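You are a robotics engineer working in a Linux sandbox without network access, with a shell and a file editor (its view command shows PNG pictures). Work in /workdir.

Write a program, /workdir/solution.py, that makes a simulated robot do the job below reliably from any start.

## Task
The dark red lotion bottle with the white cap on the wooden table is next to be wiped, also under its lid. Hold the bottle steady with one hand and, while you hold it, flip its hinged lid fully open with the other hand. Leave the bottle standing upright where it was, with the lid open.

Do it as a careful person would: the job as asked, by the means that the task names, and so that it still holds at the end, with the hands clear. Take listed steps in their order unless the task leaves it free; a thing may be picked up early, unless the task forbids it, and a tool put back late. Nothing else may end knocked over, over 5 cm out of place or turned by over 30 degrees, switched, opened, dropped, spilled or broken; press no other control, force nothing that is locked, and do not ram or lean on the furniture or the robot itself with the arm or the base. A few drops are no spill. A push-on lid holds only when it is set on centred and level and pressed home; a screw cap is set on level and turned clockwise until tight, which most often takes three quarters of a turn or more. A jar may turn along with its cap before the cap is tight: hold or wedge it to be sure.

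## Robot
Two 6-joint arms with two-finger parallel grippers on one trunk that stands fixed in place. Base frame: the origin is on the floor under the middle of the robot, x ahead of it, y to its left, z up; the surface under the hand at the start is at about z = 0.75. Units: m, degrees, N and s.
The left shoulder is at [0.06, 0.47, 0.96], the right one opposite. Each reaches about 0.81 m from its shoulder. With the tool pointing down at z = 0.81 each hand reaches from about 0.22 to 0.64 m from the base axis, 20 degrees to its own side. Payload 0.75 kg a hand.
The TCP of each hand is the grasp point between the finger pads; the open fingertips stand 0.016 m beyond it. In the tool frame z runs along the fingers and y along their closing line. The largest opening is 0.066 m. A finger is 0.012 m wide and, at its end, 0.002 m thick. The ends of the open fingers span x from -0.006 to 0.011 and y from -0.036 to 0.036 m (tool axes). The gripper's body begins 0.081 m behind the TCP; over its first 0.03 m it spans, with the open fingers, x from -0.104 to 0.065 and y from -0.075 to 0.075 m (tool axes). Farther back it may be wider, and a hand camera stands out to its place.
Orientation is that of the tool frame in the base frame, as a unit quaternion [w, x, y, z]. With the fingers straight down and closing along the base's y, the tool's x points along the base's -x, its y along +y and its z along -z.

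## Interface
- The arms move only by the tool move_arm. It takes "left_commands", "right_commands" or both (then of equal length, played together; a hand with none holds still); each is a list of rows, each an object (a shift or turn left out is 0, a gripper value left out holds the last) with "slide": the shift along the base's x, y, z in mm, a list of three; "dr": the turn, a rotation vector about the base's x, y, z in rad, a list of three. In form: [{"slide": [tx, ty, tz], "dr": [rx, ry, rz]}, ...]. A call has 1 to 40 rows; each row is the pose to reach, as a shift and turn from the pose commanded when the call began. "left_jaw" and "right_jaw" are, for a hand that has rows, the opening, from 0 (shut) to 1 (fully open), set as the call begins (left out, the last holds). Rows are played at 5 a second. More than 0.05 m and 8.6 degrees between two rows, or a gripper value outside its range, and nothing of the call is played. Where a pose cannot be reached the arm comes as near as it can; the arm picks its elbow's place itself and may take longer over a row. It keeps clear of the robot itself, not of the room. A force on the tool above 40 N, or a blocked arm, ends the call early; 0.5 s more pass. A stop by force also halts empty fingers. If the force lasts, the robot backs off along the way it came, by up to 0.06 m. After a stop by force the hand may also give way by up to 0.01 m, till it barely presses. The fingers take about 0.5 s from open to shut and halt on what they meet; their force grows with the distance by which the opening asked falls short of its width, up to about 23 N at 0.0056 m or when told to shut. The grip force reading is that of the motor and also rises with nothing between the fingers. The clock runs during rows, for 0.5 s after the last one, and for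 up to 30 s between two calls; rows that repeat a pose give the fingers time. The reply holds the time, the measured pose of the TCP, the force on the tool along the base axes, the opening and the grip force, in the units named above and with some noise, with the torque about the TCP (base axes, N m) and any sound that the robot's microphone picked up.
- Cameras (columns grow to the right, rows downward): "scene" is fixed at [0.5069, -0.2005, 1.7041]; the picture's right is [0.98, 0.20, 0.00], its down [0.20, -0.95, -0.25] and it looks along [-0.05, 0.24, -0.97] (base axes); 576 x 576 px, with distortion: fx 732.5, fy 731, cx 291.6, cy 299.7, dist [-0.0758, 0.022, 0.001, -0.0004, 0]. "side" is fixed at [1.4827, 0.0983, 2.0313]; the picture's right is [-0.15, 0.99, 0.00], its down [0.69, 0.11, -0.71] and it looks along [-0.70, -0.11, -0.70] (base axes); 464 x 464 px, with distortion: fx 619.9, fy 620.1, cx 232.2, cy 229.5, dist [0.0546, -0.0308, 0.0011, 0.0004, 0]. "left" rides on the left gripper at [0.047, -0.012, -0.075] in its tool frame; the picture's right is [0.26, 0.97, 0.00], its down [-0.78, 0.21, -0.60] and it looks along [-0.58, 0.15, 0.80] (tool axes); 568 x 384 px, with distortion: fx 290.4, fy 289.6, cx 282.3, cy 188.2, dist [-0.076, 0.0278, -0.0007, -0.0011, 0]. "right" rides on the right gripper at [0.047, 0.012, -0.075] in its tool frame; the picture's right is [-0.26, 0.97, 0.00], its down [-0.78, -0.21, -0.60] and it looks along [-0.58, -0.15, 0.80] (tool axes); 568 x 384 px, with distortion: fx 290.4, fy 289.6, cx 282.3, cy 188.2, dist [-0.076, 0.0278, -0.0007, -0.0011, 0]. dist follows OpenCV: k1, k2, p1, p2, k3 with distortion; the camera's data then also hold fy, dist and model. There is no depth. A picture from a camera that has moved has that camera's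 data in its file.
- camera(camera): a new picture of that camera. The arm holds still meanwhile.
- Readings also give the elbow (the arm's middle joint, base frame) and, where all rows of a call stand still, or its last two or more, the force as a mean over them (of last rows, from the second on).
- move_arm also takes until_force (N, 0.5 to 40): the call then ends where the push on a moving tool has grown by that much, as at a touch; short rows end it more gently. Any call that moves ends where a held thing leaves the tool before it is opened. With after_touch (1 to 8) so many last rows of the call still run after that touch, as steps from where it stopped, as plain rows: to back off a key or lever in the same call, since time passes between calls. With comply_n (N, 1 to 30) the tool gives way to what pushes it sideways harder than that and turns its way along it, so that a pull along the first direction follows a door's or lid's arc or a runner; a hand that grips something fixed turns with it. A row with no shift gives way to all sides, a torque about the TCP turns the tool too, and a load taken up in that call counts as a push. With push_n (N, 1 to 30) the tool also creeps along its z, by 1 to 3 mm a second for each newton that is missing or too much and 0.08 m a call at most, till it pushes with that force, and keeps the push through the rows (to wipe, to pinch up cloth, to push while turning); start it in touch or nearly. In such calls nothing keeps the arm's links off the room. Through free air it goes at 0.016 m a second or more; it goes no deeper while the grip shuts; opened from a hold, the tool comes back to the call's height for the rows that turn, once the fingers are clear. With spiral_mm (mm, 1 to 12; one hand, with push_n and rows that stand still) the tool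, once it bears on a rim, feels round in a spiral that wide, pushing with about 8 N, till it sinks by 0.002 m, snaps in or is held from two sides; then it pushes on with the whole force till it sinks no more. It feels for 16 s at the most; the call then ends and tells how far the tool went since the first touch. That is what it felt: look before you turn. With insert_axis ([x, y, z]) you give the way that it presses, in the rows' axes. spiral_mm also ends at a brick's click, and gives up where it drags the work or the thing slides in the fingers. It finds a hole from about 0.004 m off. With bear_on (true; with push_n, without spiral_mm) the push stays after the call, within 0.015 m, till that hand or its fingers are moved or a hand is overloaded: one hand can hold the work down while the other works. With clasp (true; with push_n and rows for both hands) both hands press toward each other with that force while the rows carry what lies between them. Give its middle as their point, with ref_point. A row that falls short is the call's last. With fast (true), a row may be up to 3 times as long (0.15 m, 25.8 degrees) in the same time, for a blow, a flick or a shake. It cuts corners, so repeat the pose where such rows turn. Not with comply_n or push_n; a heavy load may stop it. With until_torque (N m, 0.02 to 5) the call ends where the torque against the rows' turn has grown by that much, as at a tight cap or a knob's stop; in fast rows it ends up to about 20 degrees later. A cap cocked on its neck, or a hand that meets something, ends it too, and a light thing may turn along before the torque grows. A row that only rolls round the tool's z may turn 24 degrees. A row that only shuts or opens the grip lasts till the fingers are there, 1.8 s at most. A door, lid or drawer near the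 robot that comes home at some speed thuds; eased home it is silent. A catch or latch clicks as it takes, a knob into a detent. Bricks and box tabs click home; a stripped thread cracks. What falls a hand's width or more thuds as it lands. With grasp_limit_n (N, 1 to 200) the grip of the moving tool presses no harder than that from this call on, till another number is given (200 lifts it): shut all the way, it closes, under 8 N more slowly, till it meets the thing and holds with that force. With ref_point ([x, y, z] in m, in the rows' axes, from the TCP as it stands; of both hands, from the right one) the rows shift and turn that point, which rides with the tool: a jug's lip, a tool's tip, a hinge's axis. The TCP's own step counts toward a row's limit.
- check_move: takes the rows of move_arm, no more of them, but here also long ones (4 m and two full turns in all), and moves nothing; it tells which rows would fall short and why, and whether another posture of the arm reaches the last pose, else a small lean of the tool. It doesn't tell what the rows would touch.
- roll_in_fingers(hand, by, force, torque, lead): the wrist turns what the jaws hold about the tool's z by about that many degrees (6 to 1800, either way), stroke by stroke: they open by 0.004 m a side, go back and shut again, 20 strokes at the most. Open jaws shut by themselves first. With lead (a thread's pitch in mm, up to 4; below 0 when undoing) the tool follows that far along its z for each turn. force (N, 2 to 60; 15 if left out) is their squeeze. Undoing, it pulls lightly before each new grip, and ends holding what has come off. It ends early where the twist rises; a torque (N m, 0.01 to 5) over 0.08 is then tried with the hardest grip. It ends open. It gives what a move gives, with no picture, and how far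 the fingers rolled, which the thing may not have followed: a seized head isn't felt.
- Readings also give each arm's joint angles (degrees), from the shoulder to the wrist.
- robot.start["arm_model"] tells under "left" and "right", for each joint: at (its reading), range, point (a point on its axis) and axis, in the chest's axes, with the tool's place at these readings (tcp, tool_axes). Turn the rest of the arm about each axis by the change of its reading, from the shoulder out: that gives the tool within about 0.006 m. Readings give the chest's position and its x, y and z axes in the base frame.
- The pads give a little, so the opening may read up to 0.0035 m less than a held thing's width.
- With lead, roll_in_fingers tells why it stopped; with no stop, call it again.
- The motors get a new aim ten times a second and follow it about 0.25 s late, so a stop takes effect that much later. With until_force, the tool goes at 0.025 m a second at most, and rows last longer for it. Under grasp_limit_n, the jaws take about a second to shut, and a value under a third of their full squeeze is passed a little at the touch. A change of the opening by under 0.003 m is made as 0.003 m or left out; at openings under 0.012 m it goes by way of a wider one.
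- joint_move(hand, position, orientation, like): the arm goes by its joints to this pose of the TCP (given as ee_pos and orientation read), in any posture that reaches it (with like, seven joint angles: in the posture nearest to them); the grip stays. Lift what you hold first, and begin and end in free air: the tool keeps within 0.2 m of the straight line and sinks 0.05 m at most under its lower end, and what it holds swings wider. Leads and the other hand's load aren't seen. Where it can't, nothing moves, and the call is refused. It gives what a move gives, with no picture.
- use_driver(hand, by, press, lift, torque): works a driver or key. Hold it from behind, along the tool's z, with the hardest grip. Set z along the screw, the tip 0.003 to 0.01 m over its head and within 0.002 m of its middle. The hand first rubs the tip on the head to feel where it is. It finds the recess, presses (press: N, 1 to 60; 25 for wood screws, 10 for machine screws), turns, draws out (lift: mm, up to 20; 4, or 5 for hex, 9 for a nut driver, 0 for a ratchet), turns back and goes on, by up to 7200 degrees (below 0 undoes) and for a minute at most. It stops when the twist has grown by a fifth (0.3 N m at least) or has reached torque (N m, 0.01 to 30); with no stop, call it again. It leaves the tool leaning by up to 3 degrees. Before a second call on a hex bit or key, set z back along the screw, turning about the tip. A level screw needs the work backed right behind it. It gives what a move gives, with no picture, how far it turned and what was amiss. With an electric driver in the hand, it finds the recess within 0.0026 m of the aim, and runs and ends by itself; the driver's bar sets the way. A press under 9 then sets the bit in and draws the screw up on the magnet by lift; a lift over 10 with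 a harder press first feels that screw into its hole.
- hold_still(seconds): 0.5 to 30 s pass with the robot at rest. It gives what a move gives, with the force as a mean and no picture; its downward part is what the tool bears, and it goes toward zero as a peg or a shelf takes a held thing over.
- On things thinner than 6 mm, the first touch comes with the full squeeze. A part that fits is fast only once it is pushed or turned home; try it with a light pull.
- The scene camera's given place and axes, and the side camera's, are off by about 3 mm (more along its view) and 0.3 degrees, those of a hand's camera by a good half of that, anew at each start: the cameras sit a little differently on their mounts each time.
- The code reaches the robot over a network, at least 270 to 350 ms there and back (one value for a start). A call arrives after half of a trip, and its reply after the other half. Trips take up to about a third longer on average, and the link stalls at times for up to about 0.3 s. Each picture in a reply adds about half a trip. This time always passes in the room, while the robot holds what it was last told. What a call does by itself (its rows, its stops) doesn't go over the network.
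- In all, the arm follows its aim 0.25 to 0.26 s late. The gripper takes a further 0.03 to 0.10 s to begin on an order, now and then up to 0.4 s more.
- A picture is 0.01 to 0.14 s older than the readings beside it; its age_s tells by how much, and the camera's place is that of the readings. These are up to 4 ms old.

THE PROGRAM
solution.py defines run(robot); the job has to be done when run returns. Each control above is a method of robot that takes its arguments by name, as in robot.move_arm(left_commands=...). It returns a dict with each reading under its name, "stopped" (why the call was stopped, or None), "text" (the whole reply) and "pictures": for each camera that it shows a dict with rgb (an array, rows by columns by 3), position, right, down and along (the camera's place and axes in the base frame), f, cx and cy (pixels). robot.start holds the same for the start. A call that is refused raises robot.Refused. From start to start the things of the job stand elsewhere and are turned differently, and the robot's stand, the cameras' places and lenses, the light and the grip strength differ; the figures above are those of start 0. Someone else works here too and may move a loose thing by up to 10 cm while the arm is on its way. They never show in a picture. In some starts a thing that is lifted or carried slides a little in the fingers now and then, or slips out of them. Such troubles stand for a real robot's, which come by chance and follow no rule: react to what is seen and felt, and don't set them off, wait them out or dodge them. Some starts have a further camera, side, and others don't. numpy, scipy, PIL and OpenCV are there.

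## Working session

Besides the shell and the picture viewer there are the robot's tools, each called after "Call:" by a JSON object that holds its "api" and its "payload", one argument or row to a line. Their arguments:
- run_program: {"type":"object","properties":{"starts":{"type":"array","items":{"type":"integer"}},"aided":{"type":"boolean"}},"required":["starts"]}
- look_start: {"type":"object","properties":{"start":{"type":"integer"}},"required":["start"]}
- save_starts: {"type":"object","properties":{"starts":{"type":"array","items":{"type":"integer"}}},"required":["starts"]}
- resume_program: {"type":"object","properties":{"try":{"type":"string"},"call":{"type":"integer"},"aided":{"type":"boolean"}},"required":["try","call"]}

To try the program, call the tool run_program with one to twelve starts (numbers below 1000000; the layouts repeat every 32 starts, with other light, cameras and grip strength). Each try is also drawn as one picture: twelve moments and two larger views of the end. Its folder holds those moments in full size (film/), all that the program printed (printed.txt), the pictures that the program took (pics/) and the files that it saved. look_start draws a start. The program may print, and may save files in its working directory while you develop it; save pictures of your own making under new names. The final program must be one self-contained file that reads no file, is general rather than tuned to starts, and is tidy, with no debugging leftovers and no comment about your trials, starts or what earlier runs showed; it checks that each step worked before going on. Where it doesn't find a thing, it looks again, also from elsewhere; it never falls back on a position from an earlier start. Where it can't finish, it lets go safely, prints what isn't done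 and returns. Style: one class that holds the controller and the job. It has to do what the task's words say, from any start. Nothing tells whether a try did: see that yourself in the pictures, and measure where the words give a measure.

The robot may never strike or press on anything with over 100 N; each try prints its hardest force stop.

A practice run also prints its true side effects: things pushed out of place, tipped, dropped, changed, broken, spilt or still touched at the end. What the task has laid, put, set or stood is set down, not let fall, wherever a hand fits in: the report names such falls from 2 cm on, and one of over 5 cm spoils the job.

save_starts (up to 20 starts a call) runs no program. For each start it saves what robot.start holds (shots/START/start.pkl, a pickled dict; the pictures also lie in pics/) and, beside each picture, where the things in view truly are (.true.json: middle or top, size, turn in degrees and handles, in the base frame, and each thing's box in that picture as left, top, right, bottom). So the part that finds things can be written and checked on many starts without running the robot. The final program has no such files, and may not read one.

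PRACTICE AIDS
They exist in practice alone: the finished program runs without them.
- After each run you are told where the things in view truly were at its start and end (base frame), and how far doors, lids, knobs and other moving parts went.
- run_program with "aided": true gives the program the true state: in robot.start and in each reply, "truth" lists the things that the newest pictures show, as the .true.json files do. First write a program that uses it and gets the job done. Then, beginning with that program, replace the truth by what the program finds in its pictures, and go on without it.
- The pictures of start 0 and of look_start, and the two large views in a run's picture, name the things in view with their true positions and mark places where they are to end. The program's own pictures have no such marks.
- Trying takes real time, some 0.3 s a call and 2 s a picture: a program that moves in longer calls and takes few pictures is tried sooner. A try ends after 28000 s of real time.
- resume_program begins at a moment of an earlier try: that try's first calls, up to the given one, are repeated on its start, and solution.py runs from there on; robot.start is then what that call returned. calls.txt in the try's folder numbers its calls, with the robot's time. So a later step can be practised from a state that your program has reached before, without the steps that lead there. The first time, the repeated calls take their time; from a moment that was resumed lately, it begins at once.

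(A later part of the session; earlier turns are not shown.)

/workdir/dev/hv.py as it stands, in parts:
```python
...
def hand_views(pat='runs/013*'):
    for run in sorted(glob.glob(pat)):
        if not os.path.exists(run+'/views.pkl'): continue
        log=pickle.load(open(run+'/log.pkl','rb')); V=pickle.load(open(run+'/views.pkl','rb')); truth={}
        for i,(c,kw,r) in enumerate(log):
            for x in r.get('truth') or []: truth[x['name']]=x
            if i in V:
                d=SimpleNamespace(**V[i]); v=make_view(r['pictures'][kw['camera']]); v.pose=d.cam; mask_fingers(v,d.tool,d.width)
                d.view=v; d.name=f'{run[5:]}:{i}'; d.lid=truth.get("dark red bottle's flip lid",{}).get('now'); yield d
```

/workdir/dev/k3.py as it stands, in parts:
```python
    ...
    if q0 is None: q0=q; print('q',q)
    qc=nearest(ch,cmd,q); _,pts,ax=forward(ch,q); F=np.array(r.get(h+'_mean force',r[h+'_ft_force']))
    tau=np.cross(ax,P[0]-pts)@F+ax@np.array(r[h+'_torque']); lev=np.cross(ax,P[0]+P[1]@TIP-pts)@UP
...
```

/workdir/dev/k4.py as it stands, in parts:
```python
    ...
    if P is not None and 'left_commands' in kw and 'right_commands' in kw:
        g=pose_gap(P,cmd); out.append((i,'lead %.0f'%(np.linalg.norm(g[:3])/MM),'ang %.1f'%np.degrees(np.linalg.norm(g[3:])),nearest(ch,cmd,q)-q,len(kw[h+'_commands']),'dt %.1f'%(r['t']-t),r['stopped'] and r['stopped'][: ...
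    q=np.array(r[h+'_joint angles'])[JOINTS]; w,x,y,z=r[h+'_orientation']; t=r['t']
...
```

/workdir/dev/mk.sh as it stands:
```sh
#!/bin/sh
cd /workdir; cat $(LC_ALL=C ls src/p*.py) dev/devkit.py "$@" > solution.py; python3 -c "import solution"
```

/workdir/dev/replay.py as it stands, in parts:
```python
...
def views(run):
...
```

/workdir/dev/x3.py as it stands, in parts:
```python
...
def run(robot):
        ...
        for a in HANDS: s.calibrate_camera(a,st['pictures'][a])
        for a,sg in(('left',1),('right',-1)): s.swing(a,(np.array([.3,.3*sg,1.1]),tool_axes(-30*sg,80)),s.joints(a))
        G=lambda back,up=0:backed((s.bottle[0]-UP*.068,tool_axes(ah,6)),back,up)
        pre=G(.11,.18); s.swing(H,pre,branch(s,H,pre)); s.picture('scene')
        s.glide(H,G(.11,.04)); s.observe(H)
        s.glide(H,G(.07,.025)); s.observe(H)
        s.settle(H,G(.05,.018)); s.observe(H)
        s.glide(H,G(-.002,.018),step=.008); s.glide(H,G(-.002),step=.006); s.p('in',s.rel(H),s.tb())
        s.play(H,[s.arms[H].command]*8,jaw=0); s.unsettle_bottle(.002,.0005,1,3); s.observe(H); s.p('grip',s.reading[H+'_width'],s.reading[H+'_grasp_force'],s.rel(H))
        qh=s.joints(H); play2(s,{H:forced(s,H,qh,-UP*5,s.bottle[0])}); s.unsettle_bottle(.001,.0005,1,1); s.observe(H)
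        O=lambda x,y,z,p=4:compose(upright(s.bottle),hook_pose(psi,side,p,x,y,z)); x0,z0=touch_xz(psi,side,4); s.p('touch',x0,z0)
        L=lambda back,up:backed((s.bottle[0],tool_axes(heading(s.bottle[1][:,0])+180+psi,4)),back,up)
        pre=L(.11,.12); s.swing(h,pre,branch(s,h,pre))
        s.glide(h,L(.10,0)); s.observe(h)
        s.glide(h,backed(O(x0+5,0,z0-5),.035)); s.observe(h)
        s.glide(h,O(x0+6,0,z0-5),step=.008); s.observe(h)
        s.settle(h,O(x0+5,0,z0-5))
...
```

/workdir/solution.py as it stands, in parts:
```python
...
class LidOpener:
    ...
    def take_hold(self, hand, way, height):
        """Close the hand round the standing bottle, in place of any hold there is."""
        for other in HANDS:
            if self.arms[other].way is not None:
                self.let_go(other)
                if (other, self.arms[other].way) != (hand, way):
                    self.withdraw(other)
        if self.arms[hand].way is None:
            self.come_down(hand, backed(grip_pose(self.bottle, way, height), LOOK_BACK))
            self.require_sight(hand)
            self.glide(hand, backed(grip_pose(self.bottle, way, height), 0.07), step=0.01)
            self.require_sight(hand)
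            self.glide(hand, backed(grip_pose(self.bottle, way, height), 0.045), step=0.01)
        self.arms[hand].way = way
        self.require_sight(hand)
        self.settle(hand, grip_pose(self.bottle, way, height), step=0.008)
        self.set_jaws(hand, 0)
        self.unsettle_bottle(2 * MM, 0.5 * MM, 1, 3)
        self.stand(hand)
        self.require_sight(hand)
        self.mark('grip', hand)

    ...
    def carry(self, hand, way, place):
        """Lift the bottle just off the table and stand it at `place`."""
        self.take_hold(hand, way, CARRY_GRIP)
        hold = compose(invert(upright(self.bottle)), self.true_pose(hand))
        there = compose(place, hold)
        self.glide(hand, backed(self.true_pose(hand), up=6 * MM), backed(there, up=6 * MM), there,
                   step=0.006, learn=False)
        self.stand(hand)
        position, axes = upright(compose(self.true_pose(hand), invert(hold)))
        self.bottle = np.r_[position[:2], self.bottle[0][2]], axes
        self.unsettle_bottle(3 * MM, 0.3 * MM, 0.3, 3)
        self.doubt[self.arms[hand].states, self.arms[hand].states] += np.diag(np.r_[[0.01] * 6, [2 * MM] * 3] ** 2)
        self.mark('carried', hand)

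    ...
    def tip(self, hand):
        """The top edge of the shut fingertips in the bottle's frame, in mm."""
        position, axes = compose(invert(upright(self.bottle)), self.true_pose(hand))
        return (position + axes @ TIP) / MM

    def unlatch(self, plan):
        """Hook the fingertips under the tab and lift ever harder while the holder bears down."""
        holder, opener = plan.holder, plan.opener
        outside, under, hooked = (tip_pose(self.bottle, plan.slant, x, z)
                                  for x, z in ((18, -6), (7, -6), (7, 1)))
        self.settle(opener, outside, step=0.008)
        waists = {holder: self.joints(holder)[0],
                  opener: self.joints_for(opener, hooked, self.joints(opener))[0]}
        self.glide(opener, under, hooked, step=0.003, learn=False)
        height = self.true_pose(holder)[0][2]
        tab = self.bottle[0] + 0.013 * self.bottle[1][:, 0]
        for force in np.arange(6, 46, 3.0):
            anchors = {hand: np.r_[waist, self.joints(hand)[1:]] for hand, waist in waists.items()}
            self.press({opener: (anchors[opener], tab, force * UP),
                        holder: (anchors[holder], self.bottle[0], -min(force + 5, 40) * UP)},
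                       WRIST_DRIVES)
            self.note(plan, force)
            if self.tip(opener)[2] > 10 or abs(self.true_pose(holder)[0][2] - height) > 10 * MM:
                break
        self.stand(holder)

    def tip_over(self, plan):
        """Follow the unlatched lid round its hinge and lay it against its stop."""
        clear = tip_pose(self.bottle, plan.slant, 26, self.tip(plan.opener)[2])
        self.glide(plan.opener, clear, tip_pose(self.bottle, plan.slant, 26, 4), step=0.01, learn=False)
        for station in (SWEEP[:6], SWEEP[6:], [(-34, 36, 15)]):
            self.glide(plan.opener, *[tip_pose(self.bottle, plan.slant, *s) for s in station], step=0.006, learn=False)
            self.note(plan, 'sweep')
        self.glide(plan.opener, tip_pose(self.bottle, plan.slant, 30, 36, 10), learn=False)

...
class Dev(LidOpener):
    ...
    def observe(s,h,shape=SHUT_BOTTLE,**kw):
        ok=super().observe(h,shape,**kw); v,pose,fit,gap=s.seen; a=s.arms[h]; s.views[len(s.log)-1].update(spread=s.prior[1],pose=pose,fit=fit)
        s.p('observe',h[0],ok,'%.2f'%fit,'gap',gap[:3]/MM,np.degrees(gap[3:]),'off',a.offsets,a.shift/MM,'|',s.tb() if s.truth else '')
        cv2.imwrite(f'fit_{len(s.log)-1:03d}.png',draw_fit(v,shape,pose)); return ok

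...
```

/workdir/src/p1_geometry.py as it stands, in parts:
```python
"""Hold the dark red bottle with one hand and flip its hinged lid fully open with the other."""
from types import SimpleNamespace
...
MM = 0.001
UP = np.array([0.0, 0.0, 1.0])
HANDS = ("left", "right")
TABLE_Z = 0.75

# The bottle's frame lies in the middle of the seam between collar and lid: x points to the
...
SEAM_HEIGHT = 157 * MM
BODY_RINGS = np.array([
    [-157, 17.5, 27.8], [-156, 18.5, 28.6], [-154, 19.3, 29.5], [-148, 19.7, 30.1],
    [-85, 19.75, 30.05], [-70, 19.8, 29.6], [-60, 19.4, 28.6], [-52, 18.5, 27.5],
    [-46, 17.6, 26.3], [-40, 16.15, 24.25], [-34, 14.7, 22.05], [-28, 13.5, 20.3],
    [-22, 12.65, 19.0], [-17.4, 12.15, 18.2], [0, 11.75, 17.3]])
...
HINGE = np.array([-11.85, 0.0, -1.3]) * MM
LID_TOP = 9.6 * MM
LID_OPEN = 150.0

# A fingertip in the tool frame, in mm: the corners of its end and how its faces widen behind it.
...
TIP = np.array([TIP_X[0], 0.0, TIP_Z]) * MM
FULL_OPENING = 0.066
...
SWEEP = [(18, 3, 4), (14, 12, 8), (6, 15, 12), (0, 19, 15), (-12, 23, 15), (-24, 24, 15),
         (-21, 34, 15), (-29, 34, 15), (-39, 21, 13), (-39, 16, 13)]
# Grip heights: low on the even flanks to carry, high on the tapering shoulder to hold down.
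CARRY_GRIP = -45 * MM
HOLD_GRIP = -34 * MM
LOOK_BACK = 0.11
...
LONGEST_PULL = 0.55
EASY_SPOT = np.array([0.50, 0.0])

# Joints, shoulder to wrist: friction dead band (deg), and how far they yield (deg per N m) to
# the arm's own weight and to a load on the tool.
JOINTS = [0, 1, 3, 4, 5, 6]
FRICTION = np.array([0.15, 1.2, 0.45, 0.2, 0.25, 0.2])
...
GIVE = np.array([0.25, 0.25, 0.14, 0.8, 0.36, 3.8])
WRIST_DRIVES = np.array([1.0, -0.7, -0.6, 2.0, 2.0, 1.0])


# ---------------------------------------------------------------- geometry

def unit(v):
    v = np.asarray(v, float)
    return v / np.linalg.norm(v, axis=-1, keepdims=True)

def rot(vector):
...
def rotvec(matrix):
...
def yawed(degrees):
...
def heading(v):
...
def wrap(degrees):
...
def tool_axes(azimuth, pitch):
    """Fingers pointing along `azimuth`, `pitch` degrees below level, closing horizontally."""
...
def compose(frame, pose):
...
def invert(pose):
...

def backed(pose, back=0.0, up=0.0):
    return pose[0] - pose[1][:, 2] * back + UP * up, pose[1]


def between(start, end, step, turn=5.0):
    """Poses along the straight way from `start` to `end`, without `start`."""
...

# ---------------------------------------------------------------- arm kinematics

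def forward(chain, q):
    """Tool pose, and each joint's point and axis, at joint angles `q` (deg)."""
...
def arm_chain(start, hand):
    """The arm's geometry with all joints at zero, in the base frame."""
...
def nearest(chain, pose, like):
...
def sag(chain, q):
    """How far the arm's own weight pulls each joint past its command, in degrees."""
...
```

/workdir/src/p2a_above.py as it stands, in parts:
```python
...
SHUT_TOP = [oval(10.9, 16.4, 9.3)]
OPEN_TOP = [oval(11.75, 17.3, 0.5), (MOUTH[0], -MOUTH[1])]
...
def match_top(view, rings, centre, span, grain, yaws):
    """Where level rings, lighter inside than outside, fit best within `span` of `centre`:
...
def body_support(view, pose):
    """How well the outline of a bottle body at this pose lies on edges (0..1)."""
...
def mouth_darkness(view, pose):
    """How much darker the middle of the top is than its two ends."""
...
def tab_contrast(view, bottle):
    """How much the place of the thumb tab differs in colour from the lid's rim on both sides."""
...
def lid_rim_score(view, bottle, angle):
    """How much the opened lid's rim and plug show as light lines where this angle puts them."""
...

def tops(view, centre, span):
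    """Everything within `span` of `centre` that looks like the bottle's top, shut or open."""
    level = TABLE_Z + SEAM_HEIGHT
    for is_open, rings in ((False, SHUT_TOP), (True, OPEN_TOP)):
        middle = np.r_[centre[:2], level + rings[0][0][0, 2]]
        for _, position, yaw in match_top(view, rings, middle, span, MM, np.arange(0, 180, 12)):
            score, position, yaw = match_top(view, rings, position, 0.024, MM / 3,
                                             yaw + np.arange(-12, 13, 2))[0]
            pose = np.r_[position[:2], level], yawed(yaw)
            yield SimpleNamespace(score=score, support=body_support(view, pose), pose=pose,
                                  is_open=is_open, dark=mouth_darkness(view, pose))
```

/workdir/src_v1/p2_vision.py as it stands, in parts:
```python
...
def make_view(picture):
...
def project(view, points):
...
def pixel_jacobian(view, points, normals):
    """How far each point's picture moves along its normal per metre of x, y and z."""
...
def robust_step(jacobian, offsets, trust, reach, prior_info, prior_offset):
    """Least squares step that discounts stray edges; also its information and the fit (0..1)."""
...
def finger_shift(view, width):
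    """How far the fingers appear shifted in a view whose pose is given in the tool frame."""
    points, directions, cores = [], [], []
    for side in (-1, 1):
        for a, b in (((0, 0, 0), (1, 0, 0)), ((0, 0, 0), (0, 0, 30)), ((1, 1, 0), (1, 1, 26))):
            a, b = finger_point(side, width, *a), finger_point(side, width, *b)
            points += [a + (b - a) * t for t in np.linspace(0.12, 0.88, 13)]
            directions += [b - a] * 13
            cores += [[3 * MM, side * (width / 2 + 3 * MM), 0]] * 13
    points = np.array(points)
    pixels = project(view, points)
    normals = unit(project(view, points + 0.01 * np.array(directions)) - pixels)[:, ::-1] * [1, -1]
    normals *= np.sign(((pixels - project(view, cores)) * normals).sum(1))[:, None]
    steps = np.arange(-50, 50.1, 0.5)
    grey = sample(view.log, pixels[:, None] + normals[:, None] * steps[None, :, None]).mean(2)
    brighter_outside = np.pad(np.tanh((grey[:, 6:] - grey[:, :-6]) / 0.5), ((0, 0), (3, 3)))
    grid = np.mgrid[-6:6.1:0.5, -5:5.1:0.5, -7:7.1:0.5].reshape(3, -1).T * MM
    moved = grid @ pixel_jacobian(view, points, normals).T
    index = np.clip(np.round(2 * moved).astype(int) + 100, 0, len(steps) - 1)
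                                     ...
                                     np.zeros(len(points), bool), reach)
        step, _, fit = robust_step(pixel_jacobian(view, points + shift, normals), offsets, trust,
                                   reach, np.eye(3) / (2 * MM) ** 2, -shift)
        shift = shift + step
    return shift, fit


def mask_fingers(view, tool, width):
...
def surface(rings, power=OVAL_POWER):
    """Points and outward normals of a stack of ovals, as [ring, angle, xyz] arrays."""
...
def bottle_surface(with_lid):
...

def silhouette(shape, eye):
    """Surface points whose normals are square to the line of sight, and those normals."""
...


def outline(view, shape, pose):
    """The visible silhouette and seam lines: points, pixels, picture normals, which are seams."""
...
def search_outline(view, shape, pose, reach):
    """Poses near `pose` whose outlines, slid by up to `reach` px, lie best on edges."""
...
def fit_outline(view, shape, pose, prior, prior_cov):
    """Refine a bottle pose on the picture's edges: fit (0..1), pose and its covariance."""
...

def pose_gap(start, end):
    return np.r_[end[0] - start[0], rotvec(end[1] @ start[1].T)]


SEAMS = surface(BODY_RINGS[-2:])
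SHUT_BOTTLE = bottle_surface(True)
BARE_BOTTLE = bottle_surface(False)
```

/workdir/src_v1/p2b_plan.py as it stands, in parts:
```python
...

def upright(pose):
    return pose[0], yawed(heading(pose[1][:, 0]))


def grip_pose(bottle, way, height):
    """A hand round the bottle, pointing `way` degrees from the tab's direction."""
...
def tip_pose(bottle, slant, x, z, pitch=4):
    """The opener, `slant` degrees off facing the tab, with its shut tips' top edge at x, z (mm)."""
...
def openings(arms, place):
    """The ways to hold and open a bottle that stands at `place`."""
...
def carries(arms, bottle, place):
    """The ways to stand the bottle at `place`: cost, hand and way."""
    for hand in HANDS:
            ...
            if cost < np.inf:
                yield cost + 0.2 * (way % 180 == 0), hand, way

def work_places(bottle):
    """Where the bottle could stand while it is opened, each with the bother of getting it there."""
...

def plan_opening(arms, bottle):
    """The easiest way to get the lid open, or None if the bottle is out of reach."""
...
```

```bash
cd /workdir && python3 - <<'EOF'
import re
# ---- p1
p='src/p1_geometry.py'; s=open(p).read()
s=s.replace('''LID_TOP = 9.6 * MM
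LID_OPEN = 150.0
''','''# Lid angles (deg): what counts as lying against the stop, and the guess for a lid on its way there.
FULLY_OPEN = 140
AJAR = 90
''')
s=s.replace("(-39, 21, 13), (-39, 16, 13)]","(-39, 21, 13), (-39, 14, 13)]")
s=s.replace('''EASY_SPOT = np.array([0.50, 0.0])
''','''EASY_SPOT = np.array([0.50, 0.0])
TABLE_MIDDLE = np.array([0.54, 0.0])
SAFE_HEIGHT = 1.04
ROUNDS = 6
''')
s=s.replace('''def backed(pose''','''def pose_gap(start, end):
    return np.r_[end[0] - start[0], rotvec(end[1] @ start[1].T)]


def apart(a, b, distance, degrees):
    gap = pose_gap(a, b)
    return np.linalg.norm(gap[:3]) > distance or np.linalg.norm(gap[3:]) > np.radians(degrees)


def turned(pose, degrees):
    return pose[0], yawed(degrees) @ pose[1]


def upright(pose):
    return pose[0], yawed(heading(pose[1][:, 0]))


def backed(pose''')
open(p,'w').write(s)
# ---- p2
p='src/p2_vision.py'; s=open(p).read()
s=s.replace('''def pose_gap(start, end):
    return np.r_[end[0] - start[0], rotvec(end[1] @ start[1].T)]


SEAMS = surface(BODY_RINGS[-2:])
SHUT_BOTTLE = bottle_surface(True)
BARE_BOTTLE = bottle_surface(False)

''','')
s=s.replace('''def silhouette(shape''','''SEAMS = surface(BODY_RINGS[-2:])
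SHUT_BOTTLE = bottle_surface(True)
BARE_BOTTLE = bottle_surface(False)


def silhouette(shape''')
open(p,'w').write(s)
# ---- p2a
p='src/p2a_above.py'; s=open(p).read()
s=s[:s.index('def tops(')]+'''def tops(view, centre, span):
    """What looks like the bottle's top within `span` of `centre`: score, pose, whether open."""
    level = TABLE_Z + SEAM_HEIGHT
    for is_open, rings, enough in ((False, SHUT_TOP, 0.72), (True, OPEN_TOP, 0.6)):
        middle = np.r_[centre[:2], level + rings[0][0][0, 2]]
        for _, position, yaw in match_top(view, rings, middle, span, MM, np.arange(0, 180, 12)):
            score, position, yaw = match_top(view, rings, position, 0.024, MM / 3,
                                             yaw + np.arange(-12, 13, 2))[0]
            pose = np.r_[position[:2], level], yawed(yaw)
            if (score > enough and body_support(view, pose) > 0.5
                    and (mouth_darkness(view, pose) > 0.4) == is_open):
                yield score, pose, is_open


def find_bottle(view, last, centre=TABLE_MIDDLE, span=0.28):
    """The standing bottle's pose and its lid's angle, or None. If it still stands near its
    `last` pose, that tells the tab's side."""
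    best = max(tops(view, centre, span), key=lambda top: top[0], default=None)
    if best is None:
        return None
    _, pose, is_open = best
    sides = [pose, turned(pose, 180)]
    sides = [side for side in sides if last and not apart(side, last, 0.04, 60)] or sides
    if not is_open:
        return SimpleNamespace(pose=max(sides, key=lambda side: tab_contrast(view, side)), lid=0)
    score, angle, pose = max(((lid_rim_score(view, side, angle), angle, side) for side in sides
                              for angle in range(90, 166, 2)), key=lambda item: item[0])
    return SimpleNamespace(pose=pose, lid=angle if score > 0.3 else AJAR)


'''
open(p,'w').write(s)
# ---- p2b
p='src/p2b_plan.py'; s=open(p).read()
s=s.replace('''def upright(pose):
    return pose[0], yawed(heading(pose[1][:, 0]))


''','')
s=s[:s.index('def plan_opening')]+'''def plan_opening(arms, bottle, shunned):
    """The easiest way to get the lid open, or None if the bottle is out of reach. Holds across
    the bottle's width (way 0) or depth (way 90) count as harder each time they are `shunned`."""
    best = SimpleNamespace(cost=np.inf)
    for bother, place in sorted(work_places(bottle), key=lambda item: item[0]):
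        if bother >= best.cost:
            break
        moves = list(carries(arms, bottle, place)) if bother else []
        for plan in openings(arms, place) if moves or not bother else ():
            plan.cost += 3 * shunned.count(abs(plan.way))
            if moves:
                extra, plan.mover = min((cost + 0.6 * (mover != (plan.holder, plan.way)), mover)
                                        for cost, mover in moves)
                plan.cost += bother + extra
            best = min(best, plan, key=lambda item: item.cost)
    return best if best.cost < np.inf else None


def plan_return(arms, bottle, home):
    """Hand, way and place to stand the bottle at `home`, turned as little as can be; or None."""
    options = [(cost + abs(turn) / 5 + 0.6 * (arms[hand].way != way), hand, way, turn)
               for turn in range(-90, 91, 10)
               for cost, (hand, way) in carries(arms, bottle, turned(home, turn))]
    if not options:
        return None
    _, hand, way, turn = min(options)
    return hand, way, turned(home, turn)


'''
s=s.replace("yield cost + 0.2 * (way % 180 == 0), hand, way","yield cost + 0.2 * (way % 180 == 0), (hand, way)")
s=s.replace('''"""The ways to stand the bottle at `place`: cost, hand and way."""''','''"""The ways to stand the bottle at `place`: each one's cost, and its hand and way."""''')
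open(p,'w').write(s)
EOF
cat > src/p3_control.py <<'EOF'
# ---------------------------------------------------------------- the controller and the job

class LidOpener:
    """Moves the arms by their true poses, keeps track of the bottle, and does the job.

    The arms' readings are off by constant errors, which each look of a hand camera at the bottle
    narrows down. A step that does not work out raises RuntimeError; the job is then taken up
    again from what the cameras show."""

    def __init__(self, robot):
        self.robot = robot
        self.reading = robot.start
        self.arms = {hand: SimpleNamespace(
            chain=arm_chain(robot.start, hand), command=self.read_pose(hand), way=None,
            mount=self.camera_mount(hand), bias=np.zeros(6), friction=FRICTION.copy(),
            states=slice(6 + 9 * index, 15 + 9 * index)) for index, hand in enumerate(HANDS)}
        self.bottle = self.home = None
        self.lid = 0
        self.handled = False
        self.faintest_tab = 0.27
        self.shunned = []
        self.forget_errors()

    # ------------------------------------------------------------ readings

    def call(self, control, **arguments):
        reply = getattr(self.robot, control)(**arguments)
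        if "left_ee_pos" in reply:
            self.reading = reply
        if reply.get("stopped"):
            for hand, arm in self.arms.items():
                arm.command = self.read_pose(hand)
            raise RuntimeError(f"a move was stopped: {reply['stopped']}")
        return reply

    def read_pose(self, hand):
        w, x, y, z = self.reading[hand + "_orientation"]
        axes = Rotation.from_quat([x, y, z, w]).as_matrix()
        return np.array(self.reading[hand + "_ee_pos"]), axes

    def joints(self, hand):
        """The joint readings, made finer by the read tool pose."""
        q = np.array(self.reading[hand + "_joint angles"])[JOINTS]
        fine = nearest(self.arms[hand].chain, self.read_pose(hand), q)
        return fine if fine is not None and np.abs(fine - q).max() < 1.0 else q

    def true_pose(self, hand):
        arm = self.arms[hand]
        position, axes = forward(arm.chain, self.joints(hand) + arm.offsets)[0]
        return position + arm.shift, axes

    def joints_for(self, hand, pose, like):
        """The joint readings at which the tool truly has this pose."""
        arm = self.arms[hand]
        q = nearest(arm.chain, (pose[0] - arm.shift, pose[1]), like + arm.offsets)
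        if q is None:
            raise RuntimeError(f"the {hand} arm cannot reach far enough")
        return q - arm.offsets

    # ------------------------------------------------------------ motion

    def command_for(self, hand, q, direction):
        """The pose to command so that joints moving in `direction` get to `q`."""
        arm = self.arms[hand]
        aim = q - sag(arm.chain, q) - arm.bias + arm.friction * direction
        return forward(arm.chain, aim)[0]

    def play(self, commands, **jaws):
        """Send lists of command poses, by hand; gaps too wide for one row are bridged."""
        rows = {hand: [pose for a, b in zip([self.arms[hand].command] + poses, poses)
                       for pose in between(a, b, 0.045, 8.0)] for hand, poses in commands.items()}
        length = max(map(len, rows.values()))
        for first in range(0, length, 40):
            parts = {hand: (poses + poses[-1:] * length)[first:min(first + 40, length)]
                     for hand, poses in rows.items()}
            arguments = {hand + "_commands": [move_row(self.arms[hand].command, p) for p in part]
                         for hand, part in parts.items()}
            self.call("move_arm", **arguments, **jaws)
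            for hand, part in parts.items():
                self.arms[hand].command = part[-1]

    def set_jaws(self, hand, opening):
        """Open (1) or shut (0) the fingers, and tell how far apart they end."""
        self.play({hand: [self.arms[hand].command] * 6}, **{hand + "_jaw": float(opening)})
        width = self.reading[hand + "_width"]
        if opening and width < FULL_OPENING - 4 * MM:
            raise RuntimeError(f"the {hand} fingers do not open")
        return width

    def press(self, loads, driving=1.0):
        """Make hands push with a force (N) at a point while their joints stay at given angles.

        Only the `driving` joints are pushed across their friction; in the others it helps to
        bear the load and so stays out of the force reading."""
        commands = {}
        for hand, (q, point, force) in loads.items():
            arm = self.arms[hand]
            _, points, axes = forward(arm.chain, q + arm.offsets)
            lead = GIVE * (np.cross(axes, point - arm.shift - points) @ force)
            goal = self.command_for(hand, q + lead, driving * np.clip(lead / FRICTION, -1, 1))
            commands[hand] = between(arm.command, goal, 0.012) + [goal] * 3
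        self.play(commands)

    def swing(self, hand, pose):
        """Go through free air to a true pose by the joints."""
        q = self.joints_for(hand, pose, np.zeros(6))
        position, axes = command = self.command_for(hand, q, 0)
        x, y, z, w = Rotation.from_matrix(axes).as_quat().tolist()
        self.call("joint_move", hand=hand, position=position.tolist(), orientation=[w, x, y, z],
                  like=np.insert(q, 2, 0).tolist())
        self.arms[hand].command = command

    def glide(self, hand, *stations, step=0.015, free=True):
        """Go in straight lines through true poses, pushing each joint across its dead band.
        What the joints miss at the end of a `free` move improves the next ones."""
        arm = self.arms[hand]
        q, direction, commands = self.joints(hand), np.zeros(6), []
        for start, end in zip((self.true_pose(hand),) + stations, stations):
            for pose in between(start, end, step):
                goal = self.joints_for(hand, pose, q)
                pace = np.clip((goal - q) / (0.1 * FRICTION), -1, 1)
                direction = np.clip(direction * (np.abs(pace) < 1) + pace, -1, 1)
                q = goal
                commands.append(self.command_for(hand, q, direction))
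        eased = self.command_for(hand, q, 0.3 * direction)
        self.play({hand: commands + commands[-1:] * 2 + [eased]})
        if free:
            error = self.joints(hand) - q
            slid = (np.abs(direction) > 0.99) & (np.abs(error) < 1.0)
            arm.bias += 0.35 * error * slid
            arm.friction = np.clip(arm.friction - 0.35 * error * direction * slid,
                                   0.5 * FRICTION, 2 * FRICTION)

    def settle(self, hand, pose):
        for _ in range(4):
            self.glide(hand, pose, step=0.008)
            miss = np.linalg.norm(self.true_pose(hand)[0] - pose[0])
            if miss < 1.5 * MM:
                return
        if miss > 4 * MM:
            raise RuntimeError(f"the {hand} hand does not get to its place")

    def park(self, hand):
        side = SIDES[hand]
        self.swing(hand, (np.array([0.3, 0.3 * side, 1.1]), tool_axes(-30 * side, 80)))

    def come_down(self, hand, pose):
        """Bring a parked hand down to `pose` from above."""
        self.swing(hand, backed(pose, up=SAFE_HEIGHT - pose[0][2]))
        self.glide(hand, pose, step=0.02)

    def withdraw(self, hand):
        """Draw an empty hand back along its fingers, raise it and park it."""
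        away = backed(self.true_pose(hand), 0.08)
        if self.true_pose(hand)[0][2] < SAFE_HEIGHT - 0.03:
            self.glide(hand, away, backed(away, 0.02, SAFE_HEIGHT - away[0][2]), free=False)
        self.arms[hand].way = None
        self.park(hand)
        if self.reading[hand + "_width"] < FULL_OPENING - 4 * MM:
            self.set_jaws(hand, 1)

    # ------------------------------------------------------------ seeing

    def camera_mount(self, hand):
        """Where the hand's camera sits on the tool, by where it shows the open fingers."""
        view = make_view(self.robot.start["pictures"][hand])
        view.pose = compose(invert(self.read_pose(hand)), view.pose)
        return view.pose[0] - finger_shift(view, self.reading[hand + "_width"]), view.pose[1]

    def look(self, camera):
        view = make_view(self.call("camera", camera=camera)["pictures"][camera])
        if camera in HANDS:
            tool = self.true_pose(camera)
            view.pose = compose(tool, self.arms[camera].mount)
            mask_fingers(view, tool, self.reading[camera + "_width"])
        return view

    def forget_errors(self):
        """Start afresh on the errors of the bottle's pose and of both arms' readings."""
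        for arm in self.arms.values():
            arm.offsets, arm.shift = np.zeros(6), np.zeros(3)
        self.doubt = np.diag(np.r_[BOTTLE_DOUBT, ARM_DOUBT, ARM_DOUBT] ** 2)

    def unsettle_bottle(self, slide, lift, tilt, turn):
        """Allow for the bottle having moved by about so much (mm, mm, deg, deg)."""
        spread = np.r_[np.array([slide, slide, lift]) * MM, np.radians([tilt, tilt, turn])]
        self.doubt[:6, :6] += np.diag(spread ** 2)

    def unsettle_arm(self, hand, angle, shift):
        """Allow for the arm's errors having changed by about so much (deg, mm)."""
        states = self.arms[hand].states
        self.doubt[states, states] += np.diag(np.r_[np.radians([angle] * 6), [shift * MM] * 3] ** 2)

    def observe(self, hand):
        """Fit the bottle in the hand's camera and correct arms and bottle by it (a Kalman step).
        Gives the view and the bottle's pose in it, or None if the bottle is not there."""
        arm, view = self.arms[hand], self.look(hand)
        shape = BARE_BOTTLE if self.lid else SHUT_BOTTLE
        _, points, axes = forward(arm.chain, self.joints(hand) + arm.offsets)
        seen_by = np.eye(6, len(self.doubt))
        seen_by[:, arm.states] = -np.hstack([
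            np.hstack([np.cross(axes, self.bottle[0] - points), axes]).T, np.eye(6, 3)])
        self.unsettle_arm(hand, 0.06, 0.7)
        spread = seen_by @ self.doubt @ seen_by.T + np.diag(FIT_DOUBT ** 2)
        scale = view.lens[0, 0] / np.linalg.norm(self.bottle[0] - view.pose[0])
        reach = np.clip(3.5 * scale * np.sqrt(np.linalg.eigvalsh(spread[:3, :3])[-1]), 15, 130)
        starts = [self.bottle] + search_outline(view, shape, self.bottle, int(reach))
        fit, pose, narrowed = max((fit_outline(view, shape, start, self.bottle, spread)
                                   for start in starts), key=lambda result: result[0])
        gap = pose_gap(self.bottle, pose)
        if fit < 0.45 or gap @ np.linalg.solve(spread, gap) > 5 ** 2:
            return None
        gain = self.doubt @ seen_by.T @ np.linalg.inv(spread)
        change = gain @ gap
        self.doubt -= gain @ (spread - narrowed) @ gain.T
        self.bottle = self.bottle[0] + change[:3], rot(change[3:6]) @ self.bottle[1]
        for other in self.arms.values():
            other.offsets += np.degrees(change[other.states][:6])
            other.shift += change[other.states][6:]
        return view, pose

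    def require_sight(self, hand):
        sight = self.observe(hand) or self.observe(hand)
        if sight is None:
            raise RuntimeError(f"the {hand} camera does not show the bottle where it should be")
        return sight

    def lookouts(self):
        """Views of the table: the scene camera's, then the hand cameras' from several sides."""
        yield self.look("scene")
        yield self.look("scene")
        for hand, side in SIDES.items():
            for x, y, azimuth in LOOKOUTS:
                self.swing(hand, (np.array([x, y * side, 1.08]), tool_axes(azimuth * side, 90)))
                yield self.look(hand)
            self.park(hand)
            yield self.look("scene")

    def locate(self):
        """Find the bottle and its lid's angle. If someone else has moved it, it belongs there."""
        self.forget_errors()
        seen = next(filter(None, (find_bottle(v, self.bottle) for v in self.lookouts())), None)
        if seen is None:
            raise RuntimeError("the bottle is not to be seen standing on the table")
        if self.home is None:
            self.home = seen.pose
        elif not self.handled:
            self.home = compose(seen.pose, compose(invert(self.bottle), self.home))
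        self.bottle, self.lid, self.handled = seen.pose, seen.lid, False

    def check_unmoved(self):
        seen = find_bottle(self.look("scene"), self.bottle)
        if seen and apart(seen.pose, self.bottle, 10 * MM, 12):
            raise RuntimeError("the bottle has been moved")

    def check_tab(self, view, pose):
        """Make sure that the opener's view shows the tab; else it lies on the other side."""
        contrast = tab_contrast(view, pose)
        if contrast < self.faintest_tab:
            self.faintest_tab = 0.8 * contrast
            self.bottle, self.home = turned(self.bottle, 180), turned(self.home, 180)
            raise RuntimeError("the lid's tab is not on this side")

    def check_lid(self):
        seen = find_bottle(self.look("scene"), self.bottle, self.bottle[0], 0.05)
        self.lid = seen.lid if seen else AJAR

EOF
cat > src/p4_job.py <<'EOF'
    # ------------------------------------------------------------ holding

    def take_hold(self, hand, way, height):
        """Close the hand round the standing bottle, in place of any hold there is."""
        for other, arm in self.arms.items():
            if arm.way is not None:
                self.let_go(other)
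                if (other, arm.way) != (hand, way):
                    self.withdraw(other)
        if self.arms[hand].way is None:
            self.come_down(hand, backed(grip_pose(self.bottle, way, height), LOOK_BACK))
            if not self.handled:
                self.check_unmoved()
            for back in (0.07, 0.045):
                self.require_sight(hand)
                self.glide(hand, backed(grip_pose(self.bottle, way, height), back), step=0.01)
        self.require_sight(hand)
        self.settle(hand, grip_pose(self.bottle, way, height))
        self.arms[hand].way, self.handled = way, True
        size = 2 * MM * np.interp(height / MM, BODY_RINGS[:, 0], BODY_RINGS[:, 1 + (way % 180 == 0)])
        if abs(self.set_jaws(hand, 0) - size) > 8 * MM:
            raise RuntimeError(f"the {hand} fingers have not closed on the bottle")
        self.unsettle_bottle(2, 0.5, 1, 3)
        self.press({hand: self.light_load(hand)})
        self.require_sight(hand)

    def light_load(self, hand, force=3):
        """The load that keeps the held bottle lightly pressed on the table."""
        return self.joints(hand), self.bottle[0], -force * UP

    def move_bottle(self, hand, place, lift=0.0):
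        """Stand the held bottle upright at `place`."""
        hold = compose(invert(self.bottle), self.true_pose(hand))
        there = compose(place, hold)
        over = [backed(pose, up=lift) for pose in (self.true_pose(hand), there) if lift]
        self.glide(hand, *over, there, step=0.006, free=False)
        self.press({hand: self.light_load(hand)})
        position, axes = upright(compose(self.true_pose(hand), invert(hold)))
        self.bottle = np.r_[position[:2], place[0][2]], axes

    def straighten(self, hand):
        """Look at the held bottle, which may have slid in the fingers, and right it if it leans."""
        self.unsettle_bottle(4, 1, 3, 3)
        if self.observe(hand) and self.bottle[1][2, 2] < np.cos(np.radians(3)):
            self.move_bottle(hand, standing(self.bottle))

    def carry(self, hand, way, place):
        """Lift the bottle just off the table and stand it at `place`."""
        self.take_hold(hand, way, CARRY_GRIP)
        self.move_bottle(hand, place, 6 * MM)
        self.unsettle_arm(hand, 0.6, 2)
        self.straighten(hand)

    def let_go(self, hand):
        self.press({hand: self.light_load(hand, 0)})
        self.set_jaws(hand, 1)
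        self.bottle = standing(self.bottle)
        self.unsettle_bottle(3, 0.5, 0.3, 3)
        self.glide(hand, backed(self.true_pose(hand), 0.045), step=0.008, free=False)

    def clear_hands(self):
        """Park both hands: first one that is free, then one that is round the bottle."""
        for hand in sorted(HANDS, key=lambda name: self.arms[name].way is not None):
            if self.arms[hand].way is not None:
                self.let_go(hand)
            self.withdraw(hand)

    # ------------------------------------------------------------ opening

    def tip(self, hand):
        """The top edge of the shut fingertips in the bottle's frame, in mm."""
        position, axes = compose(invert(upright(self.bottle)), self.true_pose(hand))
        return (position + axes @ TIP) / MM

    def lead_tips(self, plan, *stations, step=0.006):
        poses = [tip_pose(self.bottle, plan.slant, *station) for station in stations]
        self.glide(plan.opener, *poses, step=step, free=False)

    def stand_off(self, plan, back=0.05):
        return backed(tip_pose(self.bottle, plan.slant, 12, 2), back)

    def unlatch(self, plan):
        """Hook the fingertips under the tab and lift ever harder while the holder bears down."""
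        holder, opener = plan.holder, plan.opener
        self.settle(opener, tip_pose(self.bottle, plan.slant, 18, -6))
        hooked = self.joints_for(opener, tip_pose(self.bottle, plan.slant, 7, 1), self.joints(opener))
        waists = {holder: self.joints(holder)[0], opener: hooked[0]}
        self.lead_tips(plan, (7, -6), (7, 1), step=0.003)
        level = self.true_pose(holder)[0][2]
        tab = self.bottle[0] + 13 * MM * self.bottle[1][:, 0]
        for force in range(6, 46, 3):
            q = {hand: np.r_[waist, self.joints(hand)[1:]] for hand, waist in waists.items()}
            self.press({opener: (q[opener], tab, force * UP),
                        holder: (q[holder], self.bottle[0], -min(force + 5, 40) * UP)}, WRIST_DRIVES)
            if self.tip(opener)[2] > 10 or abs(self.true_pose(holder)[0][2] - level) > 10 * MM:
                break
        self.press({opener: self.light_load(opener, 0), holder: self.light_load(holder)})
        self.lead_tips(plan, (30, self.tip(opener)[2]), step=0.01)

    def tip_over(self, plan):
        """Follow the unlatched lid round its hinge and lay it against its stop."""
        self.lead_tips(plan, (26, 4), step=0.01)
        self.lead_tips(plan, *SWEEP[:6])
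        self.lead_tips(plan, *SWEEP[6:])
        self.lead_tips(plan, (-34, 36, 15))
        self.lead_tips(plan, (30, 36, 10), step=0.015)

    def flip_lid(self, plan):
        """With the bottle held, work the lid till the scene camera shows it fully open."""
        opener = plan.opener
        self.come_down(opener, self.stand_off(plan, 0.10))
        self.require_sight(opener)
        self.glide(opener, self.stand_off(plan), step=0.01)
        for _ in range(4):
            sight = self.require_sight(opener)
            if not self.lid:
                self.check_tab(*sight)
            self.set_jaws(opener, 0)
            swept = self.lid > 0
            if swept:
                self.tip_over(plan)
            else:
                self.unlatch(plan)
            self.glide(opener, self.stand_off(plan))
            self.set_jaws(opener, 1)
            self.check_lid()
            self.straighten(plan.holder)
            if swept and self.lid >= FULLY_OPEN:
                return self.withdraw(opener)
        raise RuntimeError("the lid does not go fully open")

    # ------------------------------------------------------------ the job

    def open_lid(self):
        plan = plan_opening(self.arms, self.bottle, self.shunned)
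        if plan is None:
            raise RuntimeError("the bottle stands out of reach")
        try:
            if plan.mover:
                self.carry(*plan.mover, plan.place)
            self.take_hold(plan.holder, plan.way, HOLD_GRIP)
            self.flip_lid(plan)
        except (RuntimeError, self.robot.Refused):
            if self.handled:
                self.shunned.append(abs(plan.way))
            raise

    def astray(self):
        return apart(standing(self.bottle), self.home, 12 * MM, 15)

    def put_back(self):
        plan = plan_return(self.arms, standing(self.bottle), self.home)
        if plan is None:
            raise RuntimeError("the bottle's place is out of reach")
        self.carry(*plan)

    def run(self):
        """Look, do what is left to do, clear the hands and look again, till nothing is left."""
        for rounds_left in range(ROUNDS, -1, -1):
            undone = ["the hands are not clear", "the bottle and its lid are not checked"]
            try:
                self.clear_hands()
                undone = undone[1:]
                self.locate()
                undone = (["the lid is not fully open"] * (self.lid < FULLY_OPEN)
                          + ["the bottle is not back where it was"] * self.astray())
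                if not undone or not rounds_left:
                    break
                self.clear_hands()
                if self.lid < FULLY_OPEN:
                    self.open_lid()
                if self.astray():
                    self.put_back()
            except (RuntimeError, self.robot.Refused) as trouble:
                print(f"Setback: {trouble}")
        print("Not done: " + "; ".join(undone) if undone else
              "Done: the bottle stands where it was, with its lid fully open.")


def run(robot):
    LidOpener(robot).run()
EOF
python3 - <<'EOF'
p='/workdir/src/p1_geometry.py'; s=open(p).read()
s=s.replace('''HANDS = ("left", "right")
''','''HANDS = ("left", "right")
SIDES = {"left": 1, "right": -1}
''')
s=s.replace('''ROUNDS = 6
''','''# Where the left hand looks down on the table from (x, y, azimuth); the right one mirrors it.
LOOKOUTS = [(0.38, 0.18, -45), (0.38, 0.18, -10), (0.36, 0.10, -60)]
ROUNDS = 6
''')
s=s.replace('''WRIST_DRIVES = np.array([1.0, -0.7, -0.6, 2.0, 2.0, 1.0])
''','''WRIST_DRIVES = np.array([1.0, -0.7, -0.6, 2.0, 2.0, 1.0])

# Standard deviations (m, rad): of the bottle's pose as found from above, of an arm's joint
# readings and place, and of a pose fitted in a hand camera.
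BOTTLE_DOUBT = np.r_[[1.5 * MM] * 2, MM, np.radians([0.1, 0.1, 3.0])]
ARM_DOUBT = np.r_[np.radians([1.0, 0.8, 0.8, 3.0, 2.5, 2.5]), [11 * MM] * 3]
FIT_DOUBT = np.r_[[0.2 * MM] * 3, [0.004] * 3]
''')
s=s.replace('''def backed(pose''','''def standing(bottle):
    """The pose of a bottle, which may lean, once it stands upright on its foot."""
    foot = bottle[0] - SEAM_HEIGHT * bottle[1][:, 2]
    return upright((np.r_[foot[:2], TABLE_Z + SEAM_HEIGHT], bottle[1]))


def backed(pose''')
s=s.replace('''# ---------------------------------------------------------------- arm kinematics
''','''def move_row(origin, pose):
    gap = pose_gap(origin, pose)
    return {"slide": (gap[:3] / MM).tolist(), "dr": gap[3:].tolist()}


# ---------------------------------------------------------------- arm kinematics
''')
s=s.replace("return np.linalg.norm(gap[:3]) > distance or np.linalg.norm(gap[3:]) > np.radians(degrees)","return bool(np.linalg.norm(gap[:3]) > distance or np.linalg.norm(gap[3:]) > np.radians(degrees))")
open(p,'w').write(s)
p='/workdir/src/p2_vision.py'; s=open(p).read()
s=s.replace("step, _, fit = robust_step(pixel_jacobian(view, points + shift, normals), offsets, trust,\n                                   reach, np.eye(3) / (2 * MM) ** 2, -shift)\n        shift = shift + step\n    return shift, fit",
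"shift = shift + robust_step(pixel_jacobian(view, points + shift, normals), offsets, trust,\n                                    reach, np.eye(3) / (2 * MM) ** 2, -shift)[0]\n    return shift")
open(p,'w').write(s)
EOF
grep -n "def finger_shift" -A28 src/p2_vision.py | tail -8
```

```text
116-        offsets, trust = match_edges(view, project(view, points + shift), normals,
117-                                     np.zeros(len(points), bool), reach)
118-        shift = shift + robust_step(pixel_jacobian(view, points + shift, normals), offsets, trust,
119-                                    reach, np.eye(3) / (2 * MM) ** 2, -shift)[0]
120-    return shift
121-
122-
123-def mask_fingers(view, tool, width):
```

```bash
cd /workdir && python3 - <<'EOF'
p='src/p3_control.py'; s=open(p).read()
s=s.replace("self.faintest_tab = 0.8 * contrast","self.faintest_tab = contrast")
s=s.replace('''        for hand, side in SIDES.items():
            for x, y, azimuth in LOOKOUTS:
                self.swing(hand, (np.array([x, y * side, 1.08]), tool_axes(azimuth * side, 90)))
                yield self.look(hand)
            self.park(hand)
            yield self.look("scene")
''','''        for x, y, azimuth in LOOKOUTS:
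            for hand, side in SIDES.items():
                self.swing(hand, (np.array([x, y * side, 1.08]), tool_axes(azimuth * side, 90)))
                view = self.look(hand)
                self.park(hand)
                yield view
''')
open(p,'w').write(s)
p='src/p4_job.py'; s=open(p).read()
s=s.replace('''                    break
                self.clear_hands()
''','''                    break
''')
open(p,'w').write(s)
EOF
cat > dev/devkit.py <<'EOF'


import pickle
np.set_printoptions(precision=1,suppress=True,linewidth=170,floatmode='fixed',sign=' ')
_fit=fit_outline; FITS=[]
def fit_outline(*a):
    r=_fit(*a); FITS.append((r,a[3],a[4],a[1])); return r
def draw_fit(view,shape,pose,sc=2,r=100,flip=True):
    _,uv,n,seam=outline(view,shape,pose)
    c=project(view,pose[0]+pose[1]@[0,0,-.008]); s=-sc if flip else sc
    A=np.float32([[s,0,r*sc-c[0]*s],[0,s,r*sc-c[1]*s]])
    im=cv2.warpAffine((255*(view.rgb[:,:,::-1]/255)**.7).astype(np.uint8),A,(int(2*r*sc),)*2,flags=cv2.INTER_CUBIC)
    for q,k in zip((uv@A[:,:2].T+A[:,2])[::2],seam[::2]): cv2.circle(im,tuple(int(round(x*4)) for x in q),3,(255,255,0) if k else (0,255,0),-1,cv2.LINE_AA,2)
    return im
class Dev(LidOpener):
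    def __init__(s,robot):
        s.log=[('start',{},robot.start)]; s.out=open('out.txt','w'); s.truth={}; s.views={}; s.take(robot.start); s.plan=None; super().__init__(robot)
    def take(s,r):
        for x in r.get('truth') or []: s.truth[x['name']]=x
    def p(s,*a): print(len(s.log)-1,*a,file=s.out,flush=True)
    def call(s,control,**kw):
        try: r=super().call(control,**kw)
        except Exception as e: s.log.append((control,kw,s.reading)); s.take(s.reading); s.p('STOPPED',control,repr(e)); raise
        s.log.append((control,kw,r)); s.take(r); return r
    def look(s,camera):
        v=s.view=super().look(camera)
        if camera in HANDS: s.views[len(s.log)-1]=dict(cam=v.pose,tool=s.true_pose(camera),width=s.reading[camera+'_width'],bottle=s.bottle)
        return v
    def save(s): pickle.dump(s.log,open('log.pkl','wb')); pickle.dump(s.views,open('views.pkl','wb'))
    def tb(s):
        if 'dark red bottle' not in s.truth: return ''
        b=s.truth['dark red bottle']; l=s.truth.get("dark red bottle's flip lid",{}); return f"c={b['centre']} t={wrap(b['yaw']-90):.0f} tilt={b['tilt']} lid={l.get('now')}"
    def est(s): b=s.bottle; return 'est %s t=%.0f tilt=%.1f lid=%s'%((b[0]-.077*b[1][:,2])/MM,heading(b[1][:,0]),np.degrees(np.arccos(min(1,b[1][2,2]))),s.lid)
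    def rel(s,h,pt=(0,0,0)):
        P=compose(invert(s.bottle),s.true_pose(h)); return (P[0]+P[1]@np.array(pt))/MM
    def note(s,*a):
        h,H=s.plan.opener,s.plan.holder; r=s.reading; s.p(*a,'tip',s.tip(h),r.get(h+'_mean force',r[h+'_ft_force']),'lead %.0f'%(np.linalg.norm(s.arms[h].command[0]-s.read_pose(h)[0])/MM),'holder',s.rel(H),r.get(H+'_mean force',r[H+'_ft_force']),r[H+'_width'],s.tb())
    def press(s,loads,*a):
        super().press(loads,*a)
        if a: s.note('pull %.0f'%loads[s.plan.opener][2][2])
    def flip_lid(s,plan): s.plan=plan; s.p('plan',plan.holder,plan.way,plan.slant,plan.mover); super().flip_lid(plan)
    def lead_tips(s,plan,*st,**k):
        super().lead_tips(plan,*st,**k)
        if st[-1]==SWEEP[-1]: s.note('sweep')
    def take_hold(s,h,way,height):
        super().take_hold(h,way,height); r=s.reading; s.p('grip',h,way,r[h+'_width'],r[h+'_grasp_force'],s.rel(h),s.est(),s.tb())
    def move_bottle(s,h,place,lift=0): super().move_bottle(h,place,lift); s.p('moved' if lift else 'RIGHTED',h,s.est(),s.tb())
    def straighten(s,h): super().straighten(h); s.p('straight',s.est(),s.tb())
    def locate(s): super().locate(); s.p('locate',s.est(),'home',s.home[0]/MM,'%.0f'%heading(s.home[1][:,0]),'|',s.tb())
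    def check_lid(s): super().check_lid(); s.p('check_lid',s.lid,s.tb())
    def check_tab(s,view,pose): s.p('tab %.2f'%tab_contrast(view,pose)); super().check_tab(view,pose)
    def glide(s,h,*st,**k):
        super().glide(h,*st,**k); r=s.reading; g=pose_gap(st[-1],s.true_pose(h))
        s.p(' move',h[0],len(st),'t',r['t'],'err',s.bottle[1].T@g[:3]/MM if s.bottle else g[:3]/MM,'F',r[h+'_ft_force'],'w',r[h+'_width'],r[h+'_grasp_force'])
    def observe(s,h):
        FITS.clear(); ok=super().observe(h); (fit,pose,_),prior,spread,shape=max(FITS,key=lambda f:f[0][0]); a=s.arms[h]; gap=pose_gap(prior,pose); s.views[len(s.log)-1].update(spread=spread,pose=pose,fit=fit)
        s.p('observe',h[0],bool(ok),'%.2f'%fit,'m %.1f'%np.sqrt(gap@np.linalg.solve(spread,gap)),'gap',gap[:3]/MM,np.degrees(gap[3:]),'off',a.offsets,a.shift/MM,'|',s.tb())
        cv2.imwrite(f'fit_{len(s.log)-1:03d}.png',draw_fit(s.view,shape,pose)); return ok
EOF
cat > dev/x5.py <<'EOF'

def run(robot):
    s=Dev(robot)
    try: s.run(); s.p('end',s.reading['t'],s.tb())
    finally: s.save()
EOF
cat > dev/sum.sh <<'EOF'
#!/bin/sh
cd /workdir; b=${1:-$(ls -d runs/* | tail -1 | cut -d_ -f1)}
for d in ${b}_*; do python3 - $d <<'PY'
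import sys,re
d=sys.argv[1]; L=[l.split() for l in open(d+'/out.txt')]; g=lambda k:[l for l in L if l[1]==k]
ob=g('observe'); pulls=g('pull'); til=[float(m) for l in L for m in re.findall(r' t=-?\d+ tilt=([\d.]+) lid=\S+$',' '.join(l)) if 'c=' in ' '.join(l)]
print(d.split('_')[1][5:],';'.join(' '.join(l[2:]) for l in g('plan')),'| g',' '.join(l[5] for l in g('grip')),'| fit %.2f m %.1f rej %d'%(min(float(l[4]) for l in ob),max(float(l[6]) for l in ob),sum(l[3]=='False' for l in ob)) if ob else '','| tab',' '.join(l[2] for l in g('tab')),'| pull',pulls[-1][2] if pulls else '','| lid',' '.join(l[2] for l in g('check_lid')),'| tilt',max(til,default=''),'| moved',len(g('moved')),'righted',len(g('RIGHTED')),'locates',len(g('locate')),'| t',' '.join(l[2] for l in g('end')))
for l in g('STOPPED'): print('    ',' '.join(l)[:160])
for l in open(d+'/printed.txt'):
    if not l.startswith('Done'): print('    ',l.strip()[:160])
PY
done
EOF
sh dev/mk.sh dev/x5.py && awk 'length>100' src/*.py
```

```text
    """Offset (px) of the best colour edge, or dark line for a seam, along each normal; and trust."""
            cost = sum(grip_strain(arms[hand], pose, way, CARRY_GRIP, 3) for pose in (bottle, place))
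        size = 2 * MM * np.interp(height / MM, BODY_RINGS[:, 0], BODY_RINGS[:, 1 + (way % 180 == 0)])
        hooked = self.joints_for(opener, tip_pose(self.bottle, plan.slant, 7, 1), self.joints(opener))
                        holder: (q[holder], self.bottle[0], -min(force + 5, 40) * UP)}, WRIST_DRIVES)
```

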